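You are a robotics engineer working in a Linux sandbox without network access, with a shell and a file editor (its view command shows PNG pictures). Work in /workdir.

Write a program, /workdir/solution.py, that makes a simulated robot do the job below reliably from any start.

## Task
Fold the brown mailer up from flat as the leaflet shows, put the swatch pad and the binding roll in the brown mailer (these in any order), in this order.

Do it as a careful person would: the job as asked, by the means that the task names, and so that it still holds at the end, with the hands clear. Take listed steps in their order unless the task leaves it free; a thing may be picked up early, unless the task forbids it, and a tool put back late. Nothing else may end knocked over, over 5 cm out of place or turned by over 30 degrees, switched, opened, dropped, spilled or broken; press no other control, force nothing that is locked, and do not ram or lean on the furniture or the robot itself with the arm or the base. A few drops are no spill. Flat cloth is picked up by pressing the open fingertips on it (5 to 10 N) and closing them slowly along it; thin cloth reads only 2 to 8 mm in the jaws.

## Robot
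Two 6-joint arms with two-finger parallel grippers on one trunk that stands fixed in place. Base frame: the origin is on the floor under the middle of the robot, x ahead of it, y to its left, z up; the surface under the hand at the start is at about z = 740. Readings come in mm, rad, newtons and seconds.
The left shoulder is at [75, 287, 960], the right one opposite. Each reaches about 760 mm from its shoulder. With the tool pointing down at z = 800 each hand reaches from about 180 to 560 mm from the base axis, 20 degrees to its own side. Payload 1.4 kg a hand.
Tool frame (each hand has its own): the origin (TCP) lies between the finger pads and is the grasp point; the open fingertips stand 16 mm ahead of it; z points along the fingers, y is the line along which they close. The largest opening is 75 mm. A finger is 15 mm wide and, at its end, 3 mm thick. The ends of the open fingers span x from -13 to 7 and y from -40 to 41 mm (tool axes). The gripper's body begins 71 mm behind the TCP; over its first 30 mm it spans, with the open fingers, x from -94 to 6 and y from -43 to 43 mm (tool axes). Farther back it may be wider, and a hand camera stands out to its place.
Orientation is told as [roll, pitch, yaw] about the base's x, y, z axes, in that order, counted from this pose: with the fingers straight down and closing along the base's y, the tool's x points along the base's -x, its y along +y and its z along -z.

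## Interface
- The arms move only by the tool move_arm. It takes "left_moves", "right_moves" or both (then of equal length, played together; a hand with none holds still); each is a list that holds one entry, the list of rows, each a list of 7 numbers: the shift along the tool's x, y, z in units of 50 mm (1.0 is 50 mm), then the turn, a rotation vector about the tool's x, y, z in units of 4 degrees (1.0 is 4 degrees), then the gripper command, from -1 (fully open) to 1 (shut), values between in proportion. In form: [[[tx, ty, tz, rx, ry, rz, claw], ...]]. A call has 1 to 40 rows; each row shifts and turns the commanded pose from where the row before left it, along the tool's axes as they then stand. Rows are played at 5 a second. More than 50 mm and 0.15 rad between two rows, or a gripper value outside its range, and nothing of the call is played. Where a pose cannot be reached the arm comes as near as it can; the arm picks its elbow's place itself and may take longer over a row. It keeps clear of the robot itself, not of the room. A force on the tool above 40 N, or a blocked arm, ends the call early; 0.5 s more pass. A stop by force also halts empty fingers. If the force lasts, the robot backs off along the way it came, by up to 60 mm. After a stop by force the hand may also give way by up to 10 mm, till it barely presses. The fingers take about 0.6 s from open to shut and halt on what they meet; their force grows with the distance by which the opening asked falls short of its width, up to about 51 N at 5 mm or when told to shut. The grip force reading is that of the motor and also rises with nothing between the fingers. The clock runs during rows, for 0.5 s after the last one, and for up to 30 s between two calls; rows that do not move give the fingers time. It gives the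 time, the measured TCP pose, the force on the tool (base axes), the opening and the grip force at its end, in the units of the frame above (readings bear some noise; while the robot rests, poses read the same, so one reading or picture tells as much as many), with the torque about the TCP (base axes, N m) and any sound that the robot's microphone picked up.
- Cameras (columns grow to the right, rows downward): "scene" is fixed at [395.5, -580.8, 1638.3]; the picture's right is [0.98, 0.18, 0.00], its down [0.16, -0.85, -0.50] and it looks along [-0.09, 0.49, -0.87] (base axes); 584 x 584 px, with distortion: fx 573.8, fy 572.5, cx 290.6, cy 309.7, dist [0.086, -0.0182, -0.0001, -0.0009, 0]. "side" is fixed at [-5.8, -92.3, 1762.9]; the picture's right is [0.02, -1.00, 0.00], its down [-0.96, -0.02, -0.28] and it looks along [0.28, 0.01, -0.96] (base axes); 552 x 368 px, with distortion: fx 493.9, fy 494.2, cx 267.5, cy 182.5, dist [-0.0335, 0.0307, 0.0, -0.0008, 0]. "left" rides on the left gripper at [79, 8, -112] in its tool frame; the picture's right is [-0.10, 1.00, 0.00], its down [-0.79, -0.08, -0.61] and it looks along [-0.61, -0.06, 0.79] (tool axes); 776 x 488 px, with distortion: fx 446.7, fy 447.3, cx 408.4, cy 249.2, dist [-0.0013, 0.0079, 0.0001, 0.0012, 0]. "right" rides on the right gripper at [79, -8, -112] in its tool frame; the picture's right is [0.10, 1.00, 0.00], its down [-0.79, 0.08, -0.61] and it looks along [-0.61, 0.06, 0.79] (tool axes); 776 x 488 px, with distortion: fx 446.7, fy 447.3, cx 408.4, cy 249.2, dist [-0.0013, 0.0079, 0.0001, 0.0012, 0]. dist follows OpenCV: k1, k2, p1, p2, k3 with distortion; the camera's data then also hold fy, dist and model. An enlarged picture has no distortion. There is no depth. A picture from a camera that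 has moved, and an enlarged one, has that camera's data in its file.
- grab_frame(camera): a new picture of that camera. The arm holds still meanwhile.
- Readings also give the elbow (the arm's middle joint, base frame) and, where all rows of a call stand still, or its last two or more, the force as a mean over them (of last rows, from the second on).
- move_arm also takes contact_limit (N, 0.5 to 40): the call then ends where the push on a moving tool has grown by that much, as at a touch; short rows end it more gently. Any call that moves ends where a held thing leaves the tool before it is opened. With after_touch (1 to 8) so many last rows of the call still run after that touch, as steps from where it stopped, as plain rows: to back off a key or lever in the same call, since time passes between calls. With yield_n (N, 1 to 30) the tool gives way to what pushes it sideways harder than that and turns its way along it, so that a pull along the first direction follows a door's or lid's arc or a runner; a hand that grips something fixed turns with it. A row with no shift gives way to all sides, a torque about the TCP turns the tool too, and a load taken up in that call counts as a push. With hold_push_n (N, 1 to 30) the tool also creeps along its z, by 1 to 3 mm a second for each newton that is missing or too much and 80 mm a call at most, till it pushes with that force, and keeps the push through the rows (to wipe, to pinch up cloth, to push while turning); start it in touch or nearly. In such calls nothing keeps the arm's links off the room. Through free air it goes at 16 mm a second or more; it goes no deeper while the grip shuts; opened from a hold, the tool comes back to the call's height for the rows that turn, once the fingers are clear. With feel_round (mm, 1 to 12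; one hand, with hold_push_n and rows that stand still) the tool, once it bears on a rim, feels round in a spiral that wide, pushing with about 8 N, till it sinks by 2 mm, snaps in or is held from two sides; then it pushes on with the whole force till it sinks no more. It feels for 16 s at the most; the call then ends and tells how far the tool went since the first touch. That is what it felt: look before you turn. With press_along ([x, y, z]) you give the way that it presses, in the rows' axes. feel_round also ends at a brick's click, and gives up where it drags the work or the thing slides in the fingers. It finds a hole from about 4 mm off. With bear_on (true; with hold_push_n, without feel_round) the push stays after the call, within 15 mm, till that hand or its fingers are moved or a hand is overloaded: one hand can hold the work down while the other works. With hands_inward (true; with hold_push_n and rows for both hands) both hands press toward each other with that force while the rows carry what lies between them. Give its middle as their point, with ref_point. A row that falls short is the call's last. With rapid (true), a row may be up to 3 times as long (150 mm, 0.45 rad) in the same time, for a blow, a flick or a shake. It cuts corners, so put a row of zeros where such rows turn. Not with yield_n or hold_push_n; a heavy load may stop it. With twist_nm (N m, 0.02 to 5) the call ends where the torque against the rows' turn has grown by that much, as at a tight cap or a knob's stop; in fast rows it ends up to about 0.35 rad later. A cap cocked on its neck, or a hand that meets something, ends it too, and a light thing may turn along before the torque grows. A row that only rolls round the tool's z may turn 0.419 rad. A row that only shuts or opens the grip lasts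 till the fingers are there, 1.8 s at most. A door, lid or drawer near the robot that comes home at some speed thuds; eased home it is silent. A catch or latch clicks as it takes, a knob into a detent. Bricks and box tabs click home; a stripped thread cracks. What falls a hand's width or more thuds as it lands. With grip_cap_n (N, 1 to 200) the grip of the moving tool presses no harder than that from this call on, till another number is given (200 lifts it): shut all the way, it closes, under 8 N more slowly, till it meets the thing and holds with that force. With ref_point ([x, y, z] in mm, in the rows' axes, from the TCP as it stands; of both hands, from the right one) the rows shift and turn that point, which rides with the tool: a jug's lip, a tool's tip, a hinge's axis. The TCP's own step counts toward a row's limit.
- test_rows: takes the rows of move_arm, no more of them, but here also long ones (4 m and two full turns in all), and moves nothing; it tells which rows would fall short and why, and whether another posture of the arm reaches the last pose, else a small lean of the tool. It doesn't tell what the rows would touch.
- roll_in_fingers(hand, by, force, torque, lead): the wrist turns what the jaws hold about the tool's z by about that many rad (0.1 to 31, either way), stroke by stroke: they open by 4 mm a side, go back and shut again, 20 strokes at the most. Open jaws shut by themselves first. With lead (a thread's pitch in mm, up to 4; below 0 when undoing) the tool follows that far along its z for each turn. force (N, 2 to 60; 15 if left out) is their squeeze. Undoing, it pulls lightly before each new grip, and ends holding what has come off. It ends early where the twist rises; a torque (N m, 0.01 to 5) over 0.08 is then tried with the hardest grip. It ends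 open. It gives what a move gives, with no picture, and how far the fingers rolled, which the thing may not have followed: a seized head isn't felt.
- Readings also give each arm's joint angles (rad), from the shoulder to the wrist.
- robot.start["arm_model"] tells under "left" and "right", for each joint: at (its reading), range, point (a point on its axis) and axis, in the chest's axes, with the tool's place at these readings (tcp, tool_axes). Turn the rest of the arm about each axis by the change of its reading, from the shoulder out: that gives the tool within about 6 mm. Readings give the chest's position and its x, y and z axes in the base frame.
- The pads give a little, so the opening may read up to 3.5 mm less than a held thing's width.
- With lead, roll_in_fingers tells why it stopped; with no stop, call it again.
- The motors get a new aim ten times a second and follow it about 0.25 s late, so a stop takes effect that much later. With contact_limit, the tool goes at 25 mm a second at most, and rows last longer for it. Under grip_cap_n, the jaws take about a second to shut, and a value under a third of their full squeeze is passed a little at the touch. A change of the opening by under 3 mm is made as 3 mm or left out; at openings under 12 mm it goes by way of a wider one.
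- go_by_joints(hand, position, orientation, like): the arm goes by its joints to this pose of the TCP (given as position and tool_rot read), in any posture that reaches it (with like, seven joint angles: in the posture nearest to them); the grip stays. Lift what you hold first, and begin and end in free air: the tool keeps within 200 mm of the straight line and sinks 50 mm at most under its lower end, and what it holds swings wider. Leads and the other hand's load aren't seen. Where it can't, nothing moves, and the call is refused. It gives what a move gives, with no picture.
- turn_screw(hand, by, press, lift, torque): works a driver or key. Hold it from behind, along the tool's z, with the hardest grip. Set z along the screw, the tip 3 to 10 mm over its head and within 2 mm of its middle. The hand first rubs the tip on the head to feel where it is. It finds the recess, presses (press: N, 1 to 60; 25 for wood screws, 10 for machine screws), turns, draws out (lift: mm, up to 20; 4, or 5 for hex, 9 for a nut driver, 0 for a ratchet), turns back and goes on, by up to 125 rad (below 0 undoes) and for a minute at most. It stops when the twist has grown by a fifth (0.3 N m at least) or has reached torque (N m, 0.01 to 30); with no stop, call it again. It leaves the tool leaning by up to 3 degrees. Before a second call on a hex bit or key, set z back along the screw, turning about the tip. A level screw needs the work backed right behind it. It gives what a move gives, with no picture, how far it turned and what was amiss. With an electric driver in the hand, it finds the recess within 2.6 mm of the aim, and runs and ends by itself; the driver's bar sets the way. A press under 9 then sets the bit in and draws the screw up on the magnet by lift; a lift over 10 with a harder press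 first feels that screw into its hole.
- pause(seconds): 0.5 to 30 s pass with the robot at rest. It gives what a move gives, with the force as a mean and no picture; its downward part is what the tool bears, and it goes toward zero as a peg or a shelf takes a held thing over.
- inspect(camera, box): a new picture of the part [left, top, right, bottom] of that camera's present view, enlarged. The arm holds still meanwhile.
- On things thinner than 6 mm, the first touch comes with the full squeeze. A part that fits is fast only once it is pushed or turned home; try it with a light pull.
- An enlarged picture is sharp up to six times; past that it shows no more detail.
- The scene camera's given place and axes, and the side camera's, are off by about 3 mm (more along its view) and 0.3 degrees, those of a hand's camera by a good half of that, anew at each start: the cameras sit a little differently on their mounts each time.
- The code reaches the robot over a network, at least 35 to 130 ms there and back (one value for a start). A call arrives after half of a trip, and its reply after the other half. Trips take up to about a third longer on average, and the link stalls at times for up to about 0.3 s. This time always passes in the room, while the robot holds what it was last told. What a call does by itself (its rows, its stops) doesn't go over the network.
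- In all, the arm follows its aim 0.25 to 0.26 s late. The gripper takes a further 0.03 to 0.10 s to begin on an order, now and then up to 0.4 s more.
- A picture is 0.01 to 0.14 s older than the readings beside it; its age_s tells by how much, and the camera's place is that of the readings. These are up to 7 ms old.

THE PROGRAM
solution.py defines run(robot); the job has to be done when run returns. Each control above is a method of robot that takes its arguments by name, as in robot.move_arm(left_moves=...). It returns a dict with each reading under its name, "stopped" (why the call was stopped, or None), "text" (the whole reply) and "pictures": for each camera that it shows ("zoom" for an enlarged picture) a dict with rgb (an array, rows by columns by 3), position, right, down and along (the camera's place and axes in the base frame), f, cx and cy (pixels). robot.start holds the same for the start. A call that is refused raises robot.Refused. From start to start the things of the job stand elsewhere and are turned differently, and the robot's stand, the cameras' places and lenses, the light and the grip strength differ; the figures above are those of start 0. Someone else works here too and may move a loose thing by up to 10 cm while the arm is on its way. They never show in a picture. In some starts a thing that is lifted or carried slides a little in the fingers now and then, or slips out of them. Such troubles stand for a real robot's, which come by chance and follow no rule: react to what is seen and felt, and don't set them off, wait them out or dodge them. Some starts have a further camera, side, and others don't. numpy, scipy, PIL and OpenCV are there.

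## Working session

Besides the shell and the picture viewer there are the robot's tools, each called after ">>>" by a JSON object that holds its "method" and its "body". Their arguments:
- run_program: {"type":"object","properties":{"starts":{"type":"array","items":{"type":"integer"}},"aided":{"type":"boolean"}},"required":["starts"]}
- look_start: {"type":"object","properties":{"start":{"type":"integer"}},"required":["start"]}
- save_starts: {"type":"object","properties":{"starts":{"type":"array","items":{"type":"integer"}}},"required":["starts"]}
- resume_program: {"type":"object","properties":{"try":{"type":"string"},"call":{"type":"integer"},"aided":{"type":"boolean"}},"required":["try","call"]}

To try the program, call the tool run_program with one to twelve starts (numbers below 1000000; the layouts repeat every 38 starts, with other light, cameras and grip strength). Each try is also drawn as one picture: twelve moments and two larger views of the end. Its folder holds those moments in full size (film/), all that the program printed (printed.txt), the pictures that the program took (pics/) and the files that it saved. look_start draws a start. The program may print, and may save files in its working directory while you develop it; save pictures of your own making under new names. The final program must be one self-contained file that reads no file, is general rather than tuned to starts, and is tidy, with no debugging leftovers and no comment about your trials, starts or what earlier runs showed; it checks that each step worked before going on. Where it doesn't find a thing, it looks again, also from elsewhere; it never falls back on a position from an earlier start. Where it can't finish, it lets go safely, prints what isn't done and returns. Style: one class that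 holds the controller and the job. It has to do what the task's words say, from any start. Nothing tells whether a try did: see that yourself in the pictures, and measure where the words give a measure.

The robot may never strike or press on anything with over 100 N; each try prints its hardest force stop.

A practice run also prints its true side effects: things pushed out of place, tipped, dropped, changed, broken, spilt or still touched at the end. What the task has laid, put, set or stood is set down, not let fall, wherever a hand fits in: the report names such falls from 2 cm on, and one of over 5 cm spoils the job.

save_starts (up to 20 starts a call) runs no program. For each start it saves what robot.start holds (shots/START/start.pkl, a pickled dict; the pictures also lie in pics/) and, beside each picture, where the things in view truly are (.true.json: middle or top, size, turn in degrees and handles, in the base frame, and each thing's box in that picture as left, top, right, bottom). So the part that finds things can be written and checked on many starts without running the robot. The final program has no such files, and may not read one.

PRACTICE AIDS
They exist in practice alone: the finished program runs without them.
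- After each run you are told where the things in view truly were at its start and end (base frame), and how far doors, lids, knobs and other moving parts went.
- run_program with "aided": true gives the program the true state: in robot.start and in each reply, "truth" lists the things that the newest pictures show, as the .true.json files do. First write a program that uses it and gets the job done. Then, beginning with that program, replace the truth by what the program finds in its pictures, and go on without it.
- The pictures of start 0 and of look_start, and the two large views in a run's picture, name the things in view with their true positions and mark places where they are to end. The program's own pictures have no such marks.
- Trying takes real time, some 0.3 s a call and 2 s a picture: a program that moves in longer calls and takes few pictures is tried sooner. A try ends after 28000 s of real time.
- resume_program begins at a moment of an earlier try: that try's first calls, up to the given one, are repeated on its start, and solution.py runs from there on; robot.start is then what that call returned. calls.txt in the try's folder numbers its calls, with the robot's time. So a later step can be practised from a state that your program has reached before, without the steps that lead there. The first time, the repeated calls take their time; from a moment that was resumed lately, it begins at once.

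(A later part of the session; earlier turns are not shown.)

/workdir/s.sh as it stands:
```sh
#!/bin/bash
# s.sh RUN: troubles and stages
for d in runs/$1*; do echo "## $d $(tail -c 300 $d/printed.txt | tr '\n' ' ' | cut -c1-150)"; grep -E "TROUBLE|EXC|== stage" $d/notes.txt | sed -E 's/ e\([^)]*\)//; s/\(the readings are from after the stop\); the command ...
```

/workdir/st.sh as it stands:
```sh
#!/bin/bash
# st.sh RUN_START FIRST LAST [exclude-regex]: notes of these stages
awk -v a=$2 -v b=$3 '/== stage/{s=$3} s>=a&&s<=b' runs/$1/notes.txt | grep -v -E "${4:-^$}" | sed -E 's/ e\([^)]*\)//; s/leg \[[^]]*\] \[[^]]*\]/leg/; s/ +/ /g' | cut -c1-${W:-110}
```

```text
truly, parts that move: brown mailer front wall turns from 90 (shut) to 0 (open) degrees: 0 at the start, 0 to 148.6 on the way, 89.2 at the end; brown mailer back wall turns from 90 (shut) to 0 (open) degrees: -0 at the start, -0.1 to 154.3 on the way, 89.5 at the end; brown mailer right outer wall turns from 90 (shut) to 0 (open) degrees: 0 at the start, 0 to 90.5 on the way, 89.5 at the end; brown mailer left outer wall turns from 90 (shut) to 0 (open) degrees: 0 at the start, -0.1 to 91.1 on the way, 89.5 at the end; brown mailer right front ear turns from 90 (shut) to 0 (open) degrees: -0 at the start, -35.6 to 146.8 on the way, 89.6 at the end; brown mailer left front ear turns from 90 (shut) to 0 (open) degrees: -0 at the start, -35.6 to 156.5 on the way, 89.6 at the end; brown mailer right wall top turns from 90 (shut) to 0 (open) degrees: 0 at the start, -0.5 to 99.6 on the way, 93.4 at the end; brown mailer right back ear turns from 90 (shut) to 0 (open) degrees: 0 at the start, -57.1 to 152.6 on the way, 89.6 at the end

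start 132: the program ran to its end; ended at 1350 s after 766 calls; force stops 1, the hardest at 40 N; side effects: none; picture: runs/146_start132/film.png
truly, at the start (base frame, mm): brown mailer middle [275.0, 106.0, 741.0], turned -92.0 degrees; swatch pad middle [390.0, -148.0, 752.0], turned -125.0 degrees; brown mailer inside top [279.0, 106.0, 743.0], turned -92.0 degrees; binding roll middle [200.0, -192.0, 756.0], turned -61.0 degrees; tray middle [289.0, -385.0, 767.0], turned -90.0 degrees; brown mailer back wall middle [369.0, 103.0, 741.0], turned to -0.0 degrees (shut 90.0, open 0.0); brown mailer left outer wall middle [281.0, 239.0, 741.0], turned to 0.0 degrees (shut 90.0, open 0.0); brown mailer left back ear middle [372.0, 231.0, 741.0], turned to 0.0 degrees (shut 90.0, open 0.0); brown mailer front wall middle [183.0, 110.0, 741.0], turned to 0.0 degrees (shut 90.0, open 0.0); brown mailer left wall top middle [282.0, 271.0, 741.0], turned to 0.0 degrees (shut 90.0, open 0.0); brown mailer left front ear middle [189.0, 238.0, 741.0], turned to -0.0 degrees (shut 90.0, open 0.0); green tag middle [455.0, -570.0, 780.0], turned -90.0 degrees; brown mailer left inner wall middle [283.0, 303.0, 741.0], turned to 0.0 degrees (shut 90.0, open 0.0); brown mailer lid middle [460.0, 99.0, 741.0], turned to -0.0 degrees (shut 90.0, open 0.0); brown mailer right outer wall middle [270.0, -26.0, 741.0], turned to 0.0 degrees (shut 90.0, open 0.0); brown mailer left lid wing middle [466.0, 212.0, 741.0], turned to 0.0 degrees (shut 90.0, open 0.0)
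truly, at the end (base frame, mm): brown mailer middle [390.0, 128.0, 741.0], turned -87.0 degrees; swatch pad middle [392.0, 96.0, 755.0], turned -178.0 degrees; brown mailer inside top [394.0, 129.0, 743.0], turned -87.0 degrees; binding roll middle [386.0, 173.0, 759.0], turned 107.0 degrees; brown mailer right lid wing middle [461.0, 18.0, 864.0], turned to 0.0 degrees (shut 90.0, open 0.0); brown mailer right wall top middle [395.0, 28.0, 799.0], turned to 92.4 degrees (shut 90.0, open 0.0); brown mailer right outer wall middle [395.0, 25.0, 771.0], turned to 89.5 degrees (shut 90.0, open 0.0); brown mailer right front ear middle [360.0, 27.0, 769.0], turned to 89.6 degrees (shut 90.0, open 0.0); brown mailer right inner wall middle [395.0, 32.0, 771.0], turned to 86.9 degrees (shut 90.0, open 0.0); brown mailer right back ear middle [431.0, 30.0, 770.0], turned to 89.6 degrees (shut 90.0, open 0.0); brown mailer tuck flap middle [456.0, 132.0, 950.0], turned to -0.0 degrees (shut 90.0, open 0.0); brown mailer lid middle [455.0, 132.0, 862.0], turned to 0.3 degrees (shut 90.0, open 0.0); brown mailer front wall middle [326.0, 125.0, 770.0], turned to 90.2 degrees (shut 90.0, open 0.0); brown mailer left lid wing middle [448.0, 245.0, 864.0], turned to 5.2 degrees (shut 90.0, open 0.0); brown mailer back wall middle [454.0, 132.0, 771.0], turned to 89.4 degrees (shut 90.0, open 0.0); brown mailer left wall top middle [385.0, 229.0, 800.0], turned to 80.5 degrees (shut 90.0, open 0.0)
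truly, parts that move: brown mailer back wall turns from 90 (shut) to 0 (open) degrees: -0 at the start, -0.1 to 152.7 on the way, 89.4 at the end; brown mailer left outer wall turns from 90 (shut) to 0 (open) degrees: 0 at the start, -0.1 to 91.2 on the way, 89.6 at the end; brown mailer left back ear turns from 90 (shut) to 0 (open) degrees: 0 at the start, -51.5 to 154.9 on the way, 89.6 at the end; brown mailer front wall turns from 90 (shut) to 0 (open) degrees: 0 at the start, 0 to 151.2 on the way, 90.2 at the end; brown mailer left wall top turns from 90 (shut) to 0 (open) degrees: 0 at the start, 0 to 99 on the way, 80.5 at the end; brown mailer left front ear turns from 90 (shut) to 0 (open) degrees: -0 at the start, -46.4 to 153.5 on the way, 89.6 at the end; brown mailer left inner wall turns from 90 (shut) to 0 (open) degrees: 0 at the start, -0.1 to 110.7 on the way, 98.7 at the end; brown mailer lid turns from 90 (shut) to 0 (open) degrees: -0 at the start, -15.9 to 5.8 on the way, 0.3 at the end

start 142: the program ran to its end; ended at 1259 s after 708 calls; force stops 0; side effects: none; picture: runs/146_start142/film.png
truly, at the start (base frame, mm): brown mailer middle [342.0, 189.0, 741.0], turned -65.0 degrees; swatch pad middle [400.0, -65.0, 752.0], turned 21.0 degrees; brown mailer inside top [345.0, 190.0, 743.0], turned -65.0 degrees; binding roll middle [240.0, -64.0, 756.0], turned -55.0 degrees; green tag middle [455.0, -520.0, 780.0], turned -90.0 degrees; red tag middle [515.0, -520.0, 780.0], turned -90.0 degrees; tray middle [289.0, -335.0, 767.0], turned -90.0 degrees; brown mailer left outer wall middle [285.0, 309.0, 741.0], turned to 0.0 degrees (shut 90.0, open 0.0); brown mailer front wall middle [258.0, 149.0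, 741.0], turned to 0.0 degrees (shut 90.0, open 0.0); brown mailer back wall middle [426.0, 228.0, 741.0], turned to -0.0 degrees (shut 90.0, open 0.0); brown mailer left wall top middle [271.0, 338.0, 741.0], turned to 0.0 degrees (shut 90.0, open 0.0); brown mailer left front ear middle [204.0, 266.0, 741.0], turned to -0.0 degrees (shut 90.0, open 0.0); brown mailer left back ear middle [370.0, 344.0, 741.0], turned to 0.0 degrees (shut 90.0, open 0.0); brown mailer left inner wall middle [258.0, 367.0, 741.0], turned to 0.0 degrees (shut 90.0, open 0.0); brown mailer right outer wall middle [398.0, 69.0, 741.0], turned to 0.0 degrees (shut 90.0, open 0.0); leaflet middle [579.0, -227.0, 873.0], turned -92.0 degrees
truly, at the end (base frame, mm): brown mailer middle [411.0, 137.0, 741.0], turned -80.0 degrees; swatch pad middle [417.0, 104.0, 755.0], turned 10.0 degrees; brown mailer inside top [415.0, 137.0, 743.0], turned -80.0 degrees; binding roll middle [395.0, 178.0, 759.0], turned -106.0 degrees; brown mailer right lid wing middle [494.0, 36.0, 864.0], turned to 0.0 degrees (shut 90.0, open 0.0); brown mailer right wall top middle [427.0, 38.0, 799.0], turned to 92.7 degrees (shut 90.0, open 0.0); brown mailer right outer wall middle [428.0, 34.0, 771.0], turned to 89.5 degrees (shut 90.0, open 0.0); brown mailer right front ear middle [392.0, 32.0, 770.0], turned to 89.6 degrees (shut 90.0, open 0.0); brown mailer right inner wall middle [427.0, 41.0, 771.0], turned to 86.6 degrees (shut 90.0, open 0.0); brown mailer right back ear middle [462.0, 44.0, 770.0], turned to 89.6 degrees (shut 90.0, open 0.0); brown mailer tuck flap middle [476.0, 148.0, 950.0], turned to -0.0 degrees (shut 90.0, open 0.0); brown mailer lid middle [475.0, 147.0, 862.0], turned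 to -0.0 degrees (shut 90.0, open 0.0); brown mailer front wall middle [347.0, 126.0, 770.0], turned to 89.3 degrees (shut 90.0, open 0.0); brown mailer left lid wing middle [453.0, 259.0, 864.0], turned to 7.6 degrees (shut 90.0, open 0.0); leaflet middle [579.0, -227.0, 873.0], turned -92.0 degrees; brown mailer back wall middle [474.0, 147.0, 771.0], turned to 89.5 degrees (shut 90.0, open 0.0)
truly, parts that move: brown mailer left outer wall turns from 90 (shut) to 0 (open) degrees: 0 at the start, -0.1 to 90.6 on the way, 89.5 at the end; brown mailer front wall turns from 90 (shut) to 0 (open) degrees: 0 at the start, 0 to 146 on the way, 89.3 at the end; brown mailer back wall turns from 90 (shut) to 0 (open) degrees: -0 at the start, -0.1 to 148.2 on the way, 89.5 at the end; brown mailer left wall top turns from 90 (shut) to 0 (open) degrees: 0 at the start, 0 to 99 on the way, 85.9 at the end; brown mailer left front ear turns from 90 (shut) to 0 (open) degrees: -0 at the start, -27.1 to 155.4 on the way, 89.6 at the end; brown mailer left back ear turns from 90 (shut) to 0 (open) degrees: 0 at the start, -34.2 to 154.8 on the way, 89.6 at the end; brown mailer left inner wall turns from 90 (shut) to 0 (open) degrees: 0 at the start, -0.1 to 110.4 on the way, 93.4 at the end; brown mailer right outer wall turns from 90 (shut) to 0 (open) degrees: 0 at the start, 0 to 90.7 on the way, 89.5 at the end

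start 112: the program ran to its end; ended at 1343 s after 761 calls; force stops 0; side effects: none; picture: runs/146_start112/film.png
truly, at the start (base frame, mm): brown mailer middle [214.0, 140.0, 741.0], turned -79.0 degrees; swatch pad middle [375.0, -80.0, 752.0], turned -64.0 degrees; brown mailer inside top [218.0, 141.0, 743.0], turned -79.0 degrees; binding roll middle [256.0, -136.0, 756.0], turned -138.0 degrees; brown mailer back wall middle [306.0, 159.0, 741.0], turned to -0.0 degrees (shut 90.0, open 0.0); brown mailer lid middle [395.0, 177.0, 741.0], turned to -0.0 degrees (shut 90.0, open 0.0); brown mailer left lid wing middle [374.0, 288.0, 741.0], turned to 0.0 degrees (shut 90.0, open 0.0); tray middle [289.0, -385.0, 767.0], turned -90.0 degrees; brown mailer left back ear middle [279.0, 284.0, 741.0], turned to 0.0 degrees (shut 90.0, open 0.0); brown mailer tuck flap middle [481.0, 194.0, 741.0], turned to -0.0 degrees (shut 90.0, open 0.0); brown mailer left outer wall middle [188.0, 270.0, 741.0], turned to 0.0 degrees (shut 90.0, open 0.0); brown mailer right lid wing middle [419.0, 66.0, 741.0], turned to 0.0 degrees (shut 90.0, open 0.0); brown mailer left wall top middle [181.0, 302.0, 741.0], turned to 0.0 degrees (shut 90.0, open 0.0); brown mailer right back ear middle [330.0, 32.0, 741.0], turned to 0.0 degrees (shut 90.0, open 0.0); brown mailer left inner wall middle [175.0, 333.0, 741.0], turned to 0.0 degrees (shut 90.0, open 0.0); brown mailer right outer wall middle [241.0, 10.0, 741.0], turned to 0.0 degrees (shut 90.0, open 0.0)
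truly, at the end (base frame, mm): brown mailer middle [396.0, 113.0, 741.0], turned -85.0 degrees; swatch pad middle [399.0, 72.0, 755.0], turned -177.0 degrees; brown mailer inside top [400.0, 114.0, 743.0], turned -85.0 degrees; binding roll middle [383.0, 157.0, 759.0], turned 95.0 degrees; brown mailer right lid wing middle [472.0, 6.0, 864.0], turned to -0.8 degrees (shut 90.0, open 0.0); brown mailer right wall top middle [404.0, 14.0, 799.0], turned to 93.0 degrees (shut 90.0, open 0.0); brown mailer right outer wall middle [405.0, 10.0, 771.0], turned to 89.5 degrees (shut 90.0, open 0.0); brown mailer right inner wall middle [404.0, 17.0, 771.0], turned to 86.3 degrees (shut 90.0, open 0.0); brown mailer right back ear middle [440.0, 17.0, 770.0], turned to 89.6 degrees (shut 90.0, open 0.0); brown mailer tuck flap middle [464.0, 119.0, 950.0], turned to -0.0 degrees (shut 90.0, open 0.0); brown mailer lid middle [462.0, 119.0, 862.0], turned to -0.7 degrees (shut 90.0, open 0.0); brown mailer front wall middle [332.0, 108.0, 770.0], turned to 89.3 degrees (shut 90.0, open 0.0); brown mailer left lid wing middle [451.0, 232.0, 864.0], turned to 4.3 degrees (shut 90.0, open 0.0); brown mailer back wall middle [460.0, 119.0, 771.0], turned to 89.4 degrees (shut 90.0, open 0.0); brown mailer left wall top middle [388.0, 213.0, 800.0], turned to 88.6 degrees (shut 90.0, open 0.0); brown mailer left front ear middle [352.0, 210.0, 770.0], turned to 89.6 degrees (shut 90.0, open 0.0)
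truly, parts that move: brown mailer back wall turns from 90 (shut) to 0 (open) degrees: -0 at the start, -0.1 to 151 on the way, 89.4 at the end; brown mailer lid turns from 90 (shut) to 0 (open) degrees: -0 at the start, -13.3 to 6.2 on the way, -0.7 at the end; brown mailer left lid wing turns from 90 (shut) to 0 (open) degrees: 0 at the start, 0 to 10.9 on the way, 4.3 at the end; brown mailer left back ear turns from 90 (shut) to 0 (open) degrees: 0 at the start, -45.6 to 159.4 on the way, 89.6 at the end; brown mailer tuck flap turns from 90 (shut) to 0 (open) degrees: -0 at the start, -0 to -0 on the way, -0 at the end; brown mailer left outer wall turns from 90 (shut) to 0 (open) degrees: 0 at the start, 0 to 90.6 on the way, 89.5 at the end; brown mailer right lid wing turns from 90 (shut) to 0 (open) degrees: 0 at the start, -1.4 to 0.2 on the way, -0.8 at the end; brown mailer left wall top turns from 90 (shut) to 0 (open) degrees: 0 at the start, 0 to 99.5 on the way, 88.6 at the end

start 119: the program ran to its end; ended at 2109 s after 1257 calls; force stops 1, the hardest at 40 N; side effects: mailer is still touched; mailer right front ear is still touched; picture: runs/146_start119/film.png
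truly, at the start (base frame, mm): brown mailer middle [385.0, 141.0, 741.0], turned -86.0 degrees; swatch pad middle [573.0, -130.0, 752.0], turned -44.0 degrees; brown mailer inside top [389.0, 141.0, 743.0], turned -86.0 degrees; binding roll middle [434.0, -136.0, 756.0], turned 24.0 degrees; brown mailer front wall middle [292.0, 134.0, 741.0], turned to 0.0 degrees (shut 90.0, open 0.0); brown mailer right front ear middle [303.0, 6.0, 741.0], turned to -0.0 degrees (shut 90.0, open 0.0); brown mailer left front ear middle [283.0, 262.0, 741.0], turned to -0.0 degrees (shut 90.0, open 0.0); brown mailer right outer wall middle [395.0, 9.0, 741.0], turned to 0.0 degrees (shut 90.0, open 0.0); brown mailer left outer wall middle [374.0, 273.0, 741.0], turned to 0.0 degrees (shut 90.0, open 0.0); brown mailer right wall top middle [397.0, -23.0, 741.0], turned to 0.0 degrees (shut 90.0, open 0.0); brown mailer back wall middle [477.0, 148.0, 741.0], turned to -0.0 degrees (shut 90.0, open 0.0); brown mailer left wall top middle [372.0, 305.0, 741.0], turned to 0.0 degrees (shut 90.0, open 0.0); brown mailer right inner wall middle [400.0, -55.0, 741.0], turned to 0.0 degrees (shut 90.0, open 0.0); brown mailer right back ear middle [486.0, 20.0, 741.0], turned to 0.0 degrees (shut 90.0, open 0.0); brown mailer left back ear middle [466.0, 276.0, 741.0], turned to 0.0 degrees (shut 90.0, open 0.0); brown mailer left inner wall middle [369.0, 337.0, 741.0], turned to 0.0 degrees (shut 90.0, open 0.0)
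truly, at the end (base frame, mm): brown mailer middle [430.0, 75.0, 741.0], turned -79.0 degrees; swatch pad middle [469.0, 36.0, 755.0], turned 95.0 degrees; brown mailer inside top [434.0, 76.0, 743.0], turned -79.0 degrees; binding roll middle [312.0, -172.0, 756.0], turned 162.0 degrees; brown mailer right front ear middle [412.0, -30.0, 770.0], turned to 90.1 degrees (shut 90.0, open 0.0); brown mailer right outer wall middle [454.0, -55.0, 745.0], turned to 6.0 degrees (shut 90.0, open 0.0); brown mailer right inner wall middle [458.0, -72.0, 781.0], turned to 20.4 degrees (shut 90.0, open 0.0); brown mailer left inner wall middle [412.0, 170.0, 772.0], turned to 94.0 degrees (shut 90.0, open 0.0); brown mailer left outer wall middle [410.0, 177.0, 771.0], turned to 89.5 degrees (shut 90.0, open 0.0); brown mailer right back ear middle [483.0, -17.0, 769.0], turned to 88.6 degrees (shut 90.0, open 0.0); brown mailer right wall top middle [460.0, -83.0, 751.0], turned to 86.0 degrees (shut 90.0, open 0.0); brown mailer left back ear middle [446.0, 180.0, 769.0], turned to 89.6 degrees (shut 90.0, open 0.0); brown mailer back wall middle [493.0, 87.0, 771.0], turned to 89.7 degrees (shut 90.0, open 0.0); brown mailer left front ear middle [375.0, 166.0, 770.0], turned to 89.6 degrees (shut 90.0, open 0.0); brown mailer front wall middle [366.0, 63.0, 770.0], turned to 87.8 degrees (shut 90.0, open 0.0); brown mailer left wall top middle [411.0, 173.0, 800.0], turned to 85.3 degrees (shut 90.0, open 0.0)
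truly, parts that move: brown mailer front wall turns from 90 (shut) to 0 (open) degrees: 0 at the start, 0 to 146.2 on the way, 87.8 at the end; brown mailer right front ear turns from 90 (shut) to 0 (open) degrees: -0 at the start, -27.8 to 168.4 on the way, 90.1 at the end; brown mailer left front ear turns from 90 (shut) to 0 (open) degrees: -0 at the start, -27.8 to 157.6 on the way, 89.6 at the end; brown mailer right outer wall turns from 90 (shut) to 0 (open) degrees: 0 at the start, 0 to 24.5 on the way, 6 at the end; brown mailer left outer wall turns from 90 (shut) to 0 (open) degrees: 0 at the start, 0 to 90.8 on the way, 89.5 at the end; brown mailer right wall top turns from 90 (shut) to 0 (open) degrees: 0 at the start, 0 to 150.1 on the way, 86 at the end; brown mailer back wall turns from 90 (shut) to 0 (open) degrees: -0 at the start, -0.2 to 153.2 on the way, 89.7 at the end; brown mailer left wall top turns from 90 (shut) to 0 (open) degrees: 0 at the start, 0 to 98.8 on the way, 85.3 at the end

start 125: the program ran to its end; ended at 1581 s after 933 calls; force stops 2, the hardest at 40 N; side effects: none; picture: runs/146_start125/film.png
truly, at the start (base frame, mm): brown mailer middle [285.0, 270.0, 741.0], turned -93.0 degrees; swatch pad middle [414.0, 10.0, 752.0], turned 32.0 degrees; brown mailer inside top [289.0, 269.0, 743.0], turned -93.0 degrees; binding roll middle [278.0, -19.0, 756.0], turned -172.0 degrees; brown mailer front wall middle [192.0, 275.0, 741.0], turned to 0.0 degrees (shut 90.0, open 0.0); tray middle [339.0, -235.0, 767.0], turned -90.0 degrees; brown mailer left outer wall middle [292.0, 402.0, 741.0], turned to 0.0 degrees (shut 90.0, open 0.0); brown mailer left front ear middle [200.0, 403.0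, 741.0], turned to -0.0 degrees (shut 90.0, open 0.0); brown mailer back wall middle [378.0, 264.0, 741.0], turned to -0.0 degrees (shut 90.0, open 0.0); brown mailer left wall top middle [294.0, 434.0, 741.0], turned to 0.0 degrees (shut 90.0, open 0.0); brown mailer left back ear middle [383.0, 393.0, 741.0], turned to 0.0 degrees (shut 90.0, open 0.0); green tag middle [505.0, -420.0, 780.0], turned -90.0 degrees; brown mailer right outer wall middle [277.0, 137.0, 741.0], turned to 0.0 degrees (shut 90.0, open 0.0); brown mailer left inner wall middle [296.0, 466.0, 741.0], turned to 0.0 degrees (shut 90.0, open 0.0); brown mailer right front ear middle [186.0, 146.0, 741.0], turned to -0.0 degrees (shut 90.0, open 0.0); brown mailer right wall top middle [276.0, 105.0, 741.0], turned to 0.0 degrees (shut 90.0, open 0.0)
truly, at the end (base frame, mm): brown mailer middle [415.0, 139.0, 741.0], turned -78.0 degrees; swatch pad middle [423.0, 108.0, 755.0], turned 12.0 degrees; brown mailer inside top [419.0, 140.0, 743.0], turned -78.0 degrees; binding roll middle [398.0, 179.0, 759.0], turned 124.0 degrees; brown mailer right lid wing middle [501.0, 42.0, 864.0], turned to 0.1 degrees (shut 90.0, open 0.0); brown mailer right wall top middle [436.0, 41.0, 800.0], turned to 89.4 degrees (shut 90.0, open 0.0); brown mailer right outer wall middle [436.0, 38.0, 771.0], turned to 89.5 degrees (shut 90.0, open 0.0); brown mailer right front ear middle [401.0, 34.0, 770.0], turned to 89.6 degrees (shut 90.0, open 0.0); brown mailer right inner wall middle [435.0, 45.0, 771.0], turned to 89.9 degrees (shut 90.0, open 0.0); brown mailer right back ear middle [470.0, 49.0, 769.0], turned to 89.6 degrees (shut 90.0, open 0.0); brown mailer lid middle [478.0, 153.0, 862.0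], turned to -0.1 degrees (shut 90.0, open 0.0); brown mailer tuck flap middle [478.0, 153.0, 950.0], turned to 0.0 degrees (shut 90.0, open 0.0); leaflet middle [629.0, -143.0, 873.0], turned -87.0 degrees; brown mailer front wall middle [352.0, 126.0, 770.0], turned to 89.4 degrees (shut 90.0, open 0.0); brown mailer back wall middle [477.0, 152.0, 771.0], turned to 89.8 degrees (shut 90.0, open 0.0); brown mailer left lid wing middle [452.0, 263.0, 864.0], turned to 5.6 degrees (shut 90.0, open 0.0)
truly, parts that move: brown mailer front wall turns from 90 (shut) to 0 (open) degrees: 0 at the start, -0.2 to 144.5 on the way, 89.4 at the end; brown mailer left outer wall turns from 90 (shut) to 0 (open) degrees: 0 at the start, 0 to 90.8 on the way, 89.5 at the end; brown mailer left front ear turns from 90 (shut) to 0 (open) degrees: -0 at the start, -23.1 to 157.5 on the way, 89.6 at the end; brown mailer back wall turns from 90 (shut) to 0 (open) degrees: -0 at the start, -0.2 to 153.2 on the way, 89.8 at the end; brown mailer left wall top turns from 90 (shut) to 0 (open) degrees: 0 at the start, 0 to 98.8 on the way, 92.1 at the end; brown mailer left back ear turns from 90 (shut) to 0 (open) degrees: 0 at the start, -53.5 to 155.9 on the way, 89.6 at the end; brown mailer right outer wall turns from 90 (shut) to 0 (open) degrees: 0 at the start, -0.1 to 90.4 on the way, 89.5 at the end; brown mailer left inner wall turns from 90 (shut) to 0 (open) degrees: 0 at the start, -0.1 to 111.9 on the way, 87.2 at the end

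start 127: the program ran to its end; ended at 1290 s after 741 calls; force stops 0; side effects: none; picture: runs/146_start127/film.png
truly, at the start (base frame, mm): brown mailer middle [398.0, 75.0, 741.0], turned -103.0 degrees; swatch pad middle [533.0, -195.0, 752.0], turned 109.0 degrees; brown mailer inside top [402.0, 75.0, 743.0], turned -103.0 degrees; binding roll middle [318.0, -220.0, 756.0], turned 91.0 degrees; brown mailer front wall middle [308.0, 96.0, 741.0], turned to 0.0 degrees (shut 90.0, open 0.0); brown mailer left front ear middle [337.0, 221.0, 741.0], turned to -0.0 degrees (shut 90.0, open 0.0); brown mailer left outer wall middle [427.0, 205.0, 741.0], turned to 0.0 degrees (shut 90.0, open 0.0); brown mailer right front ear middle [280.0, -30.0, 741.0], turned to -0.0 degrees (shut 90.0, open 0.0); brown mailer left wall top middle [434.0, 236.0, 741.0], turned to 0.0 degrees (shut 90.0, open 0.0); tray middle [439.0, -435.0, 767.0], turned -90.0 degrees; brown mailer right outer wall middle [369.0, -54.0, 741.0], turned to 0.0 degrees (shut 90.0, open 0.0); brown mailer left inner wall middle [441.0, 267.0, 741.0], turned to 0.0 degrees (shut 90.0, open 0.0); brown mailer back wall middle [489.0, 55.0, 741.0], turned to -0.0 degrees (shut 90.0, open 0.0); brown mailer right wall top middle [362.0, -85.0, 741.0], turned to 0.0 degrees (shut 90.0, open 0.0); brown mailer left back ear middle [516.0, 181.0, 741.0], turned to 0.0 degrees (shut 90.0, open 0.0); brown mailer right inner wall middle [355.0, -116.0, 741.0], turned to 0.0 degrees (shut 90.0, open 0.0)
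truly, at the end (base frame, mm): brown mailer middle [430.0, 80.0, 741.0], turned -83.0 degrees; swatch pad middle [435.0, 49.0, 755.0], turned 6.0 degrees; brown mailer inside top [434.0, 81.0, 743.0], turned -83.0 degrees; binding roll middle [425.0, 126.0, 759.0], turned 171.0 degrees; brown mailer right lid wing middle [508.0, -25.0, 864.0], turned to 0.0 degrees (shut 90.0, open 0.0); brown mailer right wall top middle [442.0, -19.0, 799.0], turned to 92.6 degrees (shut 90.0, open 0.0); brown mailer right outer wall middle [442.0, -22.0, 771.0], turned to 89.5 degrees (shut 90.0, open 0.0); brown mailer right front ear middle [406.0, -23.0, 770.0], turned to 89.6 degrees (shut 90.0, open 0.0); brown mailer right inner wall middle [441.0, -15.0, 771.0], turned to 86.7 degrees (shut 90.0, open 0.0); brown mailer right back ear middle [477.0, -15.0, 770.0], turned to 89.6 degrees (shut 90.0, open 0.0); brown mailer tuck flap middle [496.0, 88.0, 950.0], turned to 0.1 degrees (shut 90.0, open 0.0); brown mailer lid middle [495.0, 88.0, 862.0], turned to -0.0 degrees (shut 90.0, open 0.0); brown mailer front wall middle [366.0, 73.0, 770.0], turned to 89.4 degrees (shut 90.0, open 0.0); brown mailer back wall middle [494.0, 88.0, 771.0], turned to 89.4 degrees (shut 90.0, open 0.0); brown mailer left lid wing middle [481.0, 201.0, 864.0], turned to 2.4 degrees (shut 90.0, open 0.0); brown mailer left wall top middle [418.0, 180.0, 799.0], turned to 92.4 degrees (shut 90.0, open 0.0)
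truly, parts that move: brown mailer front wall turns from 90 (shut) to 0 (open) degrees: 0 at the start, 0 to 146.9 on the way, 89.4 at the end; brown mailer left front ear turns from 90 (shut) to 0 (open) degrees: -0 at the start, -27.9 to 156.1 on the way, 89.6 at the end; brown mailer left outer wall turns from 90 (shut) to 0 (open) degrees: 0 at the start, 0 to 91 on the way, 89.5 at the end; brown mailer right front ear turns from 90 (shut) to 0 (open) degrees: -0 at the start, -27.9 to 151.1 on the way, 89.6 at the end; brown mailer left wall top turns from 90 (shut) to 0 (open) degrees: 0 at the start, 0 to 99.4 on the way, 92.4 at the end; brown mailer right outer wall turns from 90 (shut) to 0 (open) degrees: 0 at the start, 0 to 90.7 on the way, 89.5 at the end; brown mailer left inner wall turns from 90 (shut) to 0 (open) degrees: 0 at the start, -0.6 to 110.9 on the way, 86.9 at the end; brown mailer back wall turns from 90 (shut) to 0 (open) degrees: -0 at the start, -0.2 to 151.7 on the way, 89.4 at the end

start 107: the program ran to its end; ended at 1265 s after 671 calls; force stops 1, the hardest at 40 N; side effects: none; picture: runs/146_start107/film.png
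truly, at the start (base frame, mm): brown mailer middle [422.0, -22.0, 741.0], turned -70.0 degrees; swatch pad middle [375.0, -246.0, 752.0], turned -159.0 degrees; brown mailer inside top [426.0, -21.0, 743.0], turned -70.0 degrees; binding roll middle [254.0, -223.0, 756.0], turned 75.0 degrees; brown mailer right front ear middle [380.0, -175.0, 741.0], turned to -0.0 degrees (shut 90.0, open 0.0); tray middle [389.0, -435.0, 767.0], turned -90.0 degrees; brown mailer right inner wall middle [490.0, -207.0, 741.0], turned to 0.0 degrees (shut 90.0, open 0.0); brown mailer right wall top middle [479.0, -177.0, 741.0], turned to 0.0 degrees (shut 90.0, open 0.0); brown mailer right outer wall middle [468.0, -147.0, 741.0], turned to 0.0 degrees (shut 90.0, open 0.0); brown mailer front wall middle [335.0, -54.0, 741.0], turned to 0.0 degrees (shut 90.0, open 0.0); brown mailer left inner wall middle [355.0, 162.0, 741.0], turned to 0.0 degrees (shut 90.0, open 0.0); brown mailer left wall top middle [365.0, 132.0, 741.0], turned to 0.0 degrees (shut 90.0, open 0.0); brown mailer right back ear middle [553.0, -111.0, 741.0], turned to 0.0 degrees (shut 90.0, open 0.0); leaflet middle [667.0, -344.0, 873.0], turned -96.0 degrees; brown mailer left outer wall middle [377.0, 102.0, 741.0], turned to 0.0 degrees (shut 90.0, open 0.0); brown mailer left back ear middle [464.0, 130.0, 741.0], turned to 0.0 degrees (shut 90.0, open 0.0)
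truly, at the end (base frame, mm): brown mailer middle [435.0, 54.0, 741.0], turned -80.0 degrees; swatch pad middle [441.0, 14.0, 755.0], turned -169.0 degrees; brown mailer inside top [438.0, 55.0, 743.0], turned -80.0 degrees; binding roll middle [416.0, 96.0, 759.0], turned 70.0 degrees; brown mailer right lid wing middle [521.0, -45.0, 864.0], turned to 0.0 degrees (shut 90.0, open 0.0); brown mailer right wall top middle [453.0, -44.0, 799.0], turned to 92.7 degrees (shut 90.0, open 0.0); brown mailer right outer wall middle [453.0, -48.0, 771.0], turned to 89.5 degrees (shut 90.0, open 0.0); brown mailer right front ear middle [417.0, -51.0, 770.0], turned to 89.6 degrees (shut 90.0, open 0.0); brown mailer right inner wall middle [452.0, -41.0, 771.0], turned to 86.6 degrees (shut 90.0, open 0.0); brown mailer right back ear middle [488.0, -38.0, 770.0], turned to 89.6 degrees (shut 90.0, open 0.0); brown mailer tuck flap middle [504.0, 67.0, 950.0], turned to -0.0 degrees (shut 90.0, open 0.0); brown mailer lid middle [501.0, 66.0, 862.0], turned to -1.4 degrees (shut 90.0, open 0.0); brown mailer front wall middle [371.0, 43.0, 770.0], turned to 89.3 degrees (shut 90.0, open 0.0); brown mailer back wall middle [498.0, 66.0, 771.0], turned to 89.1 degrees (shut 90.0, open 0.0); brown mailer left lid wing middle [479.0, 178.0, 864.0], turned to 3.4 degrees (shut 90.0, open 0.0); brown mailer left wall top middle [416.0, 153.0, 800.0], turned to 80.8 degrees (shut 90.0, open 0.0)
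truly, parts that move: brown mailer right front ear turns from 90 (shut) to 0 (open) degrees: -0 at the start, -28.5 to 150.6 on the way, 89.6 at the end; brown mailer right inner wall turns from 90 (shut) to 0 (open) degrees: 0 at the start, -0.1 to 110.2 on the way, 86.6 at the end; brown mailer right wall top turns from 90 (shut) to 0 (open) degrees: 0 at the start, -0.1 to 100.2 on the way, 92.7 at the end; brown mailer right outer wall turns from 90 (shut) to 0 (open) degrees: 0 at the start, 0 to 90.5 on the way, 89.5 at the end; brown mailer front wall turns from 90 (shut) to 0 (open) degrees: 0 at the start, 0 to 147 on the way, 89.3 at the end; brown mailer left inner wall turns from 90 (shut) to 0 (open) degrees: 0 at the start, -0.1 to 107.7 on the way, 98.4 at the end; brown mailer left wall top turns from 90 (shut) to 0 (open) degrees: 0 at the start, 0 to 99.6 on the way, 80.8 at the end; brown mailer right back ear turns from 90 (shut) to 0 (open) degrees: 0 at the start, -50 to 152.9 on the way, 89.6 at the end
```

```bash
cd /workdir; ./s.sh 146 | cut -c1-190; grep -c LEANT runs/146*/notes.txt | tr '\n' ' '
```

```text
## runs/146_start107 
  s15 [908]  (stopped in row 1 (right hand):  at 40 N ): l(-17,93,22) g8/58 Li=108 Lt=72 M[ 2 -7  0] 
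  last stage 25 at 1265.4
## runs/146_start112 
  s6 [478]  (right hand out of reach, approached as far as the arm can): r(-23,73,66) g75/0 front=106  
  last stage 25 at 1342.6
## runs/146_start114 
  last stage 25 at 1252.2
## runs/146_start119 
  s1 [108] the binding roll is not between the fingers: r(27,279,9) g0/10   
  s2 [275] the rim of the front wall slips off the finger: l(-69,65,88) g75/0   
  s2 [314] the rim of the front wall slips off the finger: l(-70,66,87) g75/0   
  s16 [1182]  (right hand out of reach, approached as far as the arm can): r(-13,61,51) g54/26 Rfe=157 Rbe=106 lid=-0 M[ 3 -3  0] 
  s19 [1286] right outer not folded
  s19 [1370] right outer not folded
  s19 [1400] the mailer has moved: r(-13,188,101) g75/0   
  s19 [1481] right outer not folded
  s20 [1617] the side is not between the fingers: r(-13,90,29) g0/40   
  s20 [1662] the side is not between the fingers: r(-12,87,29) g0/38   
   ... x4
  s20 [1783]  (stopped in row 2 (left hand):  at 40 N ): l(7,38,10) g50/0  M[1 9 3] 
  s20 [1826] the side is not between the fingers: r(-22,99,18) g2/53  M[3 0 0] 
  s20 [1872] the side is not between the fingers: r(-21,99,18) g2/53  M[3 0 0] 
   ... x7
  s20 EXC Trouble the side is not between the fingers ['persist:1921']
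  last stage 20 at 1570.7
## runs/146_start122 
  s2 [241] the rim of the front wall slips off the finger: l(-70,64,92) g75/0   
  s19 [1099] right outer not folded
  s19 [1170] right outer not folded
   ... x8
  last stage 25 at 1891.3
## runs/146_start125 
  s2 [276] the rim of the front wall slips off the finger: l(-69,61,91) g75/0  M[ 1 -3  0] 
  s15 [1034]  (stopped in row 1 (right hand):  at 40 N ): l(-13,98,18) g8/51 Lt=68 Lbe=90 Li=112  
  s20 [1310] the tabs of the right side do not click home: r(-68,221,150) g0/36   
  s20 [1346]  (stopped in row 1 (left hand):  at 40 N ): r(-15,104,17) g8/51 Rt=71 Ri=110 M[ 3 -3  0] 
  s23 [1506]  (stopped in row 5 (right hand): the held thing left the tool; the commanded pose is now the measured one): r(-148,28,57) g
  last stage 25 at 1580.7
## runs/146_start127 
  s2 [174] the rim of the front wall slips off the finger: l(-71,66,91) g75/0   
  s2 [220] the rim of the front wall slips off the finger: l(-71,64,88) g75/0   
  last stage 25 at 1290.0
## runs/146_start132 
  s19 [1065]  (stopped in row 5 (left hand):  at 40 N ): r(-16,187,11) g74/0   
  last stage 25 at 1349.7
## runs/146_start142 
  last stage 25 at 1258.7
## runs/146_start55 
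  s2 [197]  (stopped in row 2 (left hand):  at 40 N ): l(-96,64,5) g65/0  M[-3 -2  0] 
  s2 [234]  (stopped in row 3 (left hand):  at 40 N ): l(-99,65,5) g67/0  M[-3 -2  0] 
  s2 [360] the rim of the front wall slips off the finger: l(-67,63,93) g75/0  M[-3 -3  0] 
  s3 [511] the finger does not catch the rim of the back wall: l(96,116,20) g54/0   
  s3 [634] the rim of the back wall slips off the finger: l(69,112,92) g75/0   
  s8 [990]  (stopped in row 3 (left hand):  at 40 N ): r(62,122,35) g0/46  M[-1  9  0] H(2,3,33) 
  s8 [1018]  (stopped in row 3 (left hand):  at 40 N ): l(7,46,10) g50/0 back=87 lid=-11 M[-22   5  -1] 
  s22 [1737] the binding roll is not between the fingers: r(-112,203,10) g0/11  M[3 0 0] 
  last stage 25 at 1841.6
runs/146_start107/notes.txt:0 runs/146_start112/notes.txt:0 runs/146_start114/notes.txt:0 runs/146_start119/notes.txt:0 runs/146_start122/notes.txt:5 runs/146_start125/notes.txt:0 runs/146_start127/notes.txt:4 runs/146_start132/notes.txt:0 runs/146_start142/notes.txt:0 runs/146_start55/notes.txt:7 
```

```bash
cd /workdir; grep -H LEANT runs/146*/notes.txt | cut -c10-110; W=125 ./st.sh 146_start119 16 19 'hold:|true' | head -120 | cut -c1-130
```

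```text
start122/notes.txt:   LEANT [445] the right forearm leant on something, up to 10 N
start122/notes.txt:   LEANT [447] the right forearm leant on something, up to 6 N
start122/notes.txt:   LEANT [448] the right forearm leant on something, up to 6 N
start122/notes.txt:   LEANT [449] the right forearm leant on something, up to 7 N
start122/notes.txt:   LEANT [451] the right forearm leant on something, up to 6 N
start127/notes.txt:   LEANT [421] the right forearm leant on something, up to 12 N
start127/notes.txt:   LEANT [422] the right forearm leant on something, up to 5 N
start127/notes.txt:   LEANT [424] the right forearm leant on something, up to 5 N
start127/notes.txt:   LEANT [426] the right forearm leant on something, up to 5 N
start55/notes.txt:   LEANT [803] the right forearm leant on something, up to 5 N
start55/notes.txt:   LEANT [804] the right forearm leant on something, up to 5 N
start55/notes.txt:   LEANT [805] the right forearm leant on something, up to 6 N
start55/notes.txt:   LEANT [829] the right forearm leant on something, up to 12 N
start55/notes.txt:   LEANT [831] the right forearm leant on something, up to 10 N
start55/notes.txt:   LEANT [832] the right forearm leant on something, up to 11 N
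start55/notes.txt:   LEANT [834] the right forearm leant on something, up to 11 N
== stage 16 at 1118.2
 saw70 roll [ 314 -179 0] 0.47 err[ 3 -4 0] z756
 saw70 pad [ 566 -139 140] 0.40 err[-6 -2 5] z752
 saw71 roll [ 308 -177 0] 0.85 err[-3 -2 0] z756
 saw71 pad [ 562 -141 140] 0.39 err[-10 -4 5] z752
 saw72 roll [ 314 -177 0] 0.39 err[ 3 -2 0] z756
 saw72 pad [ 574 -139 140] 0.42 err[ 2 -2 5] z752
 saw73 roll [ 310 -179 0] 0.45 err[-1 -4 0] z756
 saw73 pad [ 554 -157 140] 0.61 err[-18 -20 5] z752
[1148] plan 185 [21, (-180, 0, 21), array([334. , -77.2, 90. ])]: r(-73,395,171) F(-1,-1,0) g75/0 M[ 3 -3 0] 
 saw74 pad [ 568 -137 136] 0.80 err[-4 0 1] z752
[1159] plan 262 [21, (-180, 12, 21), array([438. , 32.8, 90. ])]: r(79,219,95) F(-5,1,-1) g75/0 M[ 3 -3 0] 
 saw75 pad [ 570 -137 136] 0.78 err[-2 0 1] z752
[1168] at: r(114,212,13) F(0,0,0) g75/0 M[ 3 -3 0] 
[1171] grip: r(114,213,12) F(0,1,1) g54/26 M[ 3 -3 0] 
[1182] TROUBLE a move ended early (right hand out of reach, approached as far as the arm can): r(-13,61,51) F(-3,2,2) g54/26 
 saw76 pad [ 604 -179 10] 0.00 err[ 159 -172 -63] z755
 saw77 pad [444 -5 70] 0.77 err[-1 2 -3] z755
== stage 17 at 1198.2
[1202] look78 n107 a0.96 Rbe:79/78: r(-54,205,135) F(-2,2,1) g0/41 
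== stage 18 at 1205.6
[1209] look79 n130 a0.99 Rfe:139/145: r(-35,204,135) F(-3,2,-1) g75/0 
== stage 19 at 1212.8
[1227] slid: l(14,31,12) F(-1,3,16) g50/0 M[-3 5 1] 
[1228] slid: l(22,29,13) F(5,-1,7) g50/0 Rfe=137 Rbe=74 M[10 2 1] 
[1229] slid: l(18,30,12) F(4,-2,10) g50/0 M[6 3 1] 
[1231] slid: l(17,31,13) F(5,-2,11) g50/0 Rfe=135 M[5 3 1] 
[1234] look80 n197 a0.97 Ro:0/0: r(-80,222,150) F(1,-1,0) g75/0 
[1237] look81 n59 a1.00 : r(-14,187,101) F(2,-1,0) g75/0 
[1247] rim -1.5: r(-14,190,8) F(-2,10,7) g75/3 
[1248] lift4: r(-14,189,11) F(-2,8,0) g75/2 
[1249] lift12: r(-14,189,17) F(1,8,-1) g75/2 Ro=2 Rt=3 Ri=2 
[1250] lift22: r(-14,186,28) F(5,7,0) g75/2 Rt=6 Ri=6 
[1251] lift31: r(-14,183,37) F(2,7,0) g75/2 Rt=11 Ri=11 
[1252] lift38: r(-15,179,44) F(0,8,1) g75/2 Rt=15 Ri=15 
[1254] lift43: r(-15,174,49) F(0,6,1) g75/2 Rt=24 
[1255] lift47: r(-15,169,54) F(0,5,3) g75/2 Ro=-0 Rt=33 Ri=16 
[1259] held: r(-14,168,54) F(-2,5,4) g75/2 
[1261] free: r(-15,216,60) F(1,0,1) g75/0 Rt=14 Ri=4 
[1271] under -1.0: r(-16,180,29) F(-1,1,0) g75/0 
[1276] up: r(-14,75,102) F(-2,0,0) g75/0 Rfe=134 Ro=5 
[1286] look82 n158 a0.77 Ro:7/5: r(-71,220,150) F(-3,0,0) g75/0 Rt=42 
[1286] TROUBLE the crease of the right outer panel does not stay folded: r(-71,220,150) F(-3,0,0) g75/0 
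[1298] look83 n192 a0.97 : l(-58,212,150) F(0,1,-1) g50/0 Rfe=132 Rbe=72 
[1309] look84 n160 a0.76 Ro:8/5: r(-71,218,149) F(2,1,0) g75/0 
[1315] look85 n31 a0.55 : r(-15,186,100) F(-2,0,-1) g75/0 
[1327] rim -2.2: r(-15,189,8) F(-1,11,12) g75/2 
[1329] rim -1.2: r(-15,184,9) F(1,7,10) g75/2 
[1330] rim -0.5: r(-16,181,10) F(3,4,4) g75/2 
[1331] rim -1.2: r(-20,161,12) F(0,2,4) g75/0 
[1332] lift4: r(-14,162,19) F(3,-1,-1) g75/0 
[1333] lift12: r(-13,162,26) F(2,0,-2) g75/0 
[1334] lift22: r(-13,161,35) F(0,0,-1) g75/0 
[1335] lift31: r(-13,159,43) F(-1,1,-2) g75/0 Ro=8 
[1336] lift38: r(-13,155,49) F(0,0,-1) g75/0 Rt=45 
[1338] lift43: r(-13,152,55) F(0,0,-1) g75/0 Ro=10 Rt=47 Ri=5 
[1339] lift47: r(-13,148,59) F(-1,0,-1) g75/0 Rt=50 
[1343] held: r(-13,147,59) F(0,0,-1) g75/0 
[1345] free: r(-14,216,61) F(-2,-1,1) g75/0 Ro=8 Rt=42 
[1354] under -1.0: r(-17,181,28) F(-3,0,2) g75/0 
[1359] up: r(-16,74,100) F(-3,1,1) g75/0 
[1370] look86 n158 a0.76 Ro:8/6: r(-72,217,149) F(4,-1,0) g75/0 Rt=45 
[1370] TROUBLE the crease of the right outer panel does not stay folded: r(-72,217,149) F(4,-1,0) g75/0 
[1382] look87 n186 a0.79 : r(-68,223,150) F(-1,-1,1) g75/0 Rfe=129 Ro=6 Rbe=70 
[1394] look88 n159 a0.76 Ro:8/6: r(-72,218,151) F(3,0,0) g75/0 
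[1400] TROUBLE the mailer has moved: r(-13,188,101) F(3,-1,0) g75/0 
[1412] look90 n194 a0.95 : l(-61,216,149) F(-1,0,0) g50/0 Rfe=127 
[1423] look91 n159 a0.75 Ro:8/6: r(-72,218,150) F(2,0,0) g75/0 
[1429] look92 n31 a0.54 : r(-13,187,100) F(-1,-1,0) g75/0 
[1442] rim -2.0: r(-15,180,10) F(0,7,8) g75/2 
[1443] lift4: r(-12,164,15) F(-1,0,0) g75/0 
[1444] lift12: r(-12,162,24) F(1,1,0) g75/0 
[1445] lift22: r(-13,161,33) F(0,0,-2) g75/0 
[1446] lift31: r(-13,158,41) F(0,0,-1) g75/0 
[1447] lift38: r(-13,154,49) F(2,0,-1) g75/0 Ro=8 
[1448] lift43: r(-13,151,53) F(-1,1,-1) g75/0 Rt=48 
[1449] lift47: r(-13,147,57) F(0,0,0) g75/0 Ro=11 Rt=51 
[1454] held: r(-13,147,57) F(0,1,-1) g75/0 
[1455] free: r(-15,216,57) F(-1,-1,1) g75/0 Ro=8 Rt=45 
[1466] under -1.4: r(-15,180,30) F(0,0,-1) g75/0 
[1470] up: r(-15,74,101) F(-1,1,1) g75/0 
[1481] look93 n157 a0.75 Ro:9/6: r(-72,218,150) F(3,0,1) g75/0 
[1481] TROUBLE the crease of the right outer panel does not stay folded: r(-72,218,150) F(3,0,1) g75/0 
[1494] look94 n189 a0.77 : r(-67,224,151) F(0,0,0) g75/0 Rfe=126 Ro=6 Rbe=69 
[1504] slid: l(12,33,11) F(-4,4,11) g50/0 
[1505] slid: l(12,33,11) F(-3,3,11) g50/0 M[3 4 3] 
[1507] slid: l(13,33,11) F(-4,3,8) g50/0 M[4 4 3] 
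[1508] slid: l(13,32,10) F(-3,2,10) g50/0 M[4 3 3] 
[1511] look95 n161 a0.77 Ro:8/6: r(-86,218,150) F(2,-1,0) g75/0 
[1517] look96 n29 a0.52 : r(-13,188,100) F(-3,1,0) g75/0 
[1530] rim -1.9: r(-17,173,11) F(-1,6,10) g75/1 
[1531] rim -1.3: r(-17,174,11) F(1,4,8) g75/1 
[1532] lift4: r(-15,164,17) F(2,-1,-1) g75/0 
[1533] lift12: r(-15,163,26) F(1,-1,0) g75/0 
[1534] lift22: r(-14,161,35) F(3,-1,0) g75/0 
[1535] lift31: r(-15,160,43) F(1,0,-1) g75/0 
[1536] lift38: r(-14,156,49) F(1,0,-1) g75/0 Ro=8 
[1538] lift43: r(-15,153,55) F(-1,0,0) g75/0 Rt=48 
[1538] lift47: r(-15,148,58) F(-1,0,-2) g75/0 Ro=10 Rt=51 
[1543] held: r(-15,148,58) F(0,0,-1) g75/0 
[1545] free: r(-14,215,59) F(-3,0,2) g75/0 Ro=8 Rt=46 
[1555] under -1.7: r(-16,180,29) F(3,1,0) g75/0 
[1560] up: r(-15,74,100) F(-2,1,0) g75/0 
[1571] look97 n151 a0.80 Ro:29/7: r(-72,220,148) F(-1,1,-2) g75/0 
```

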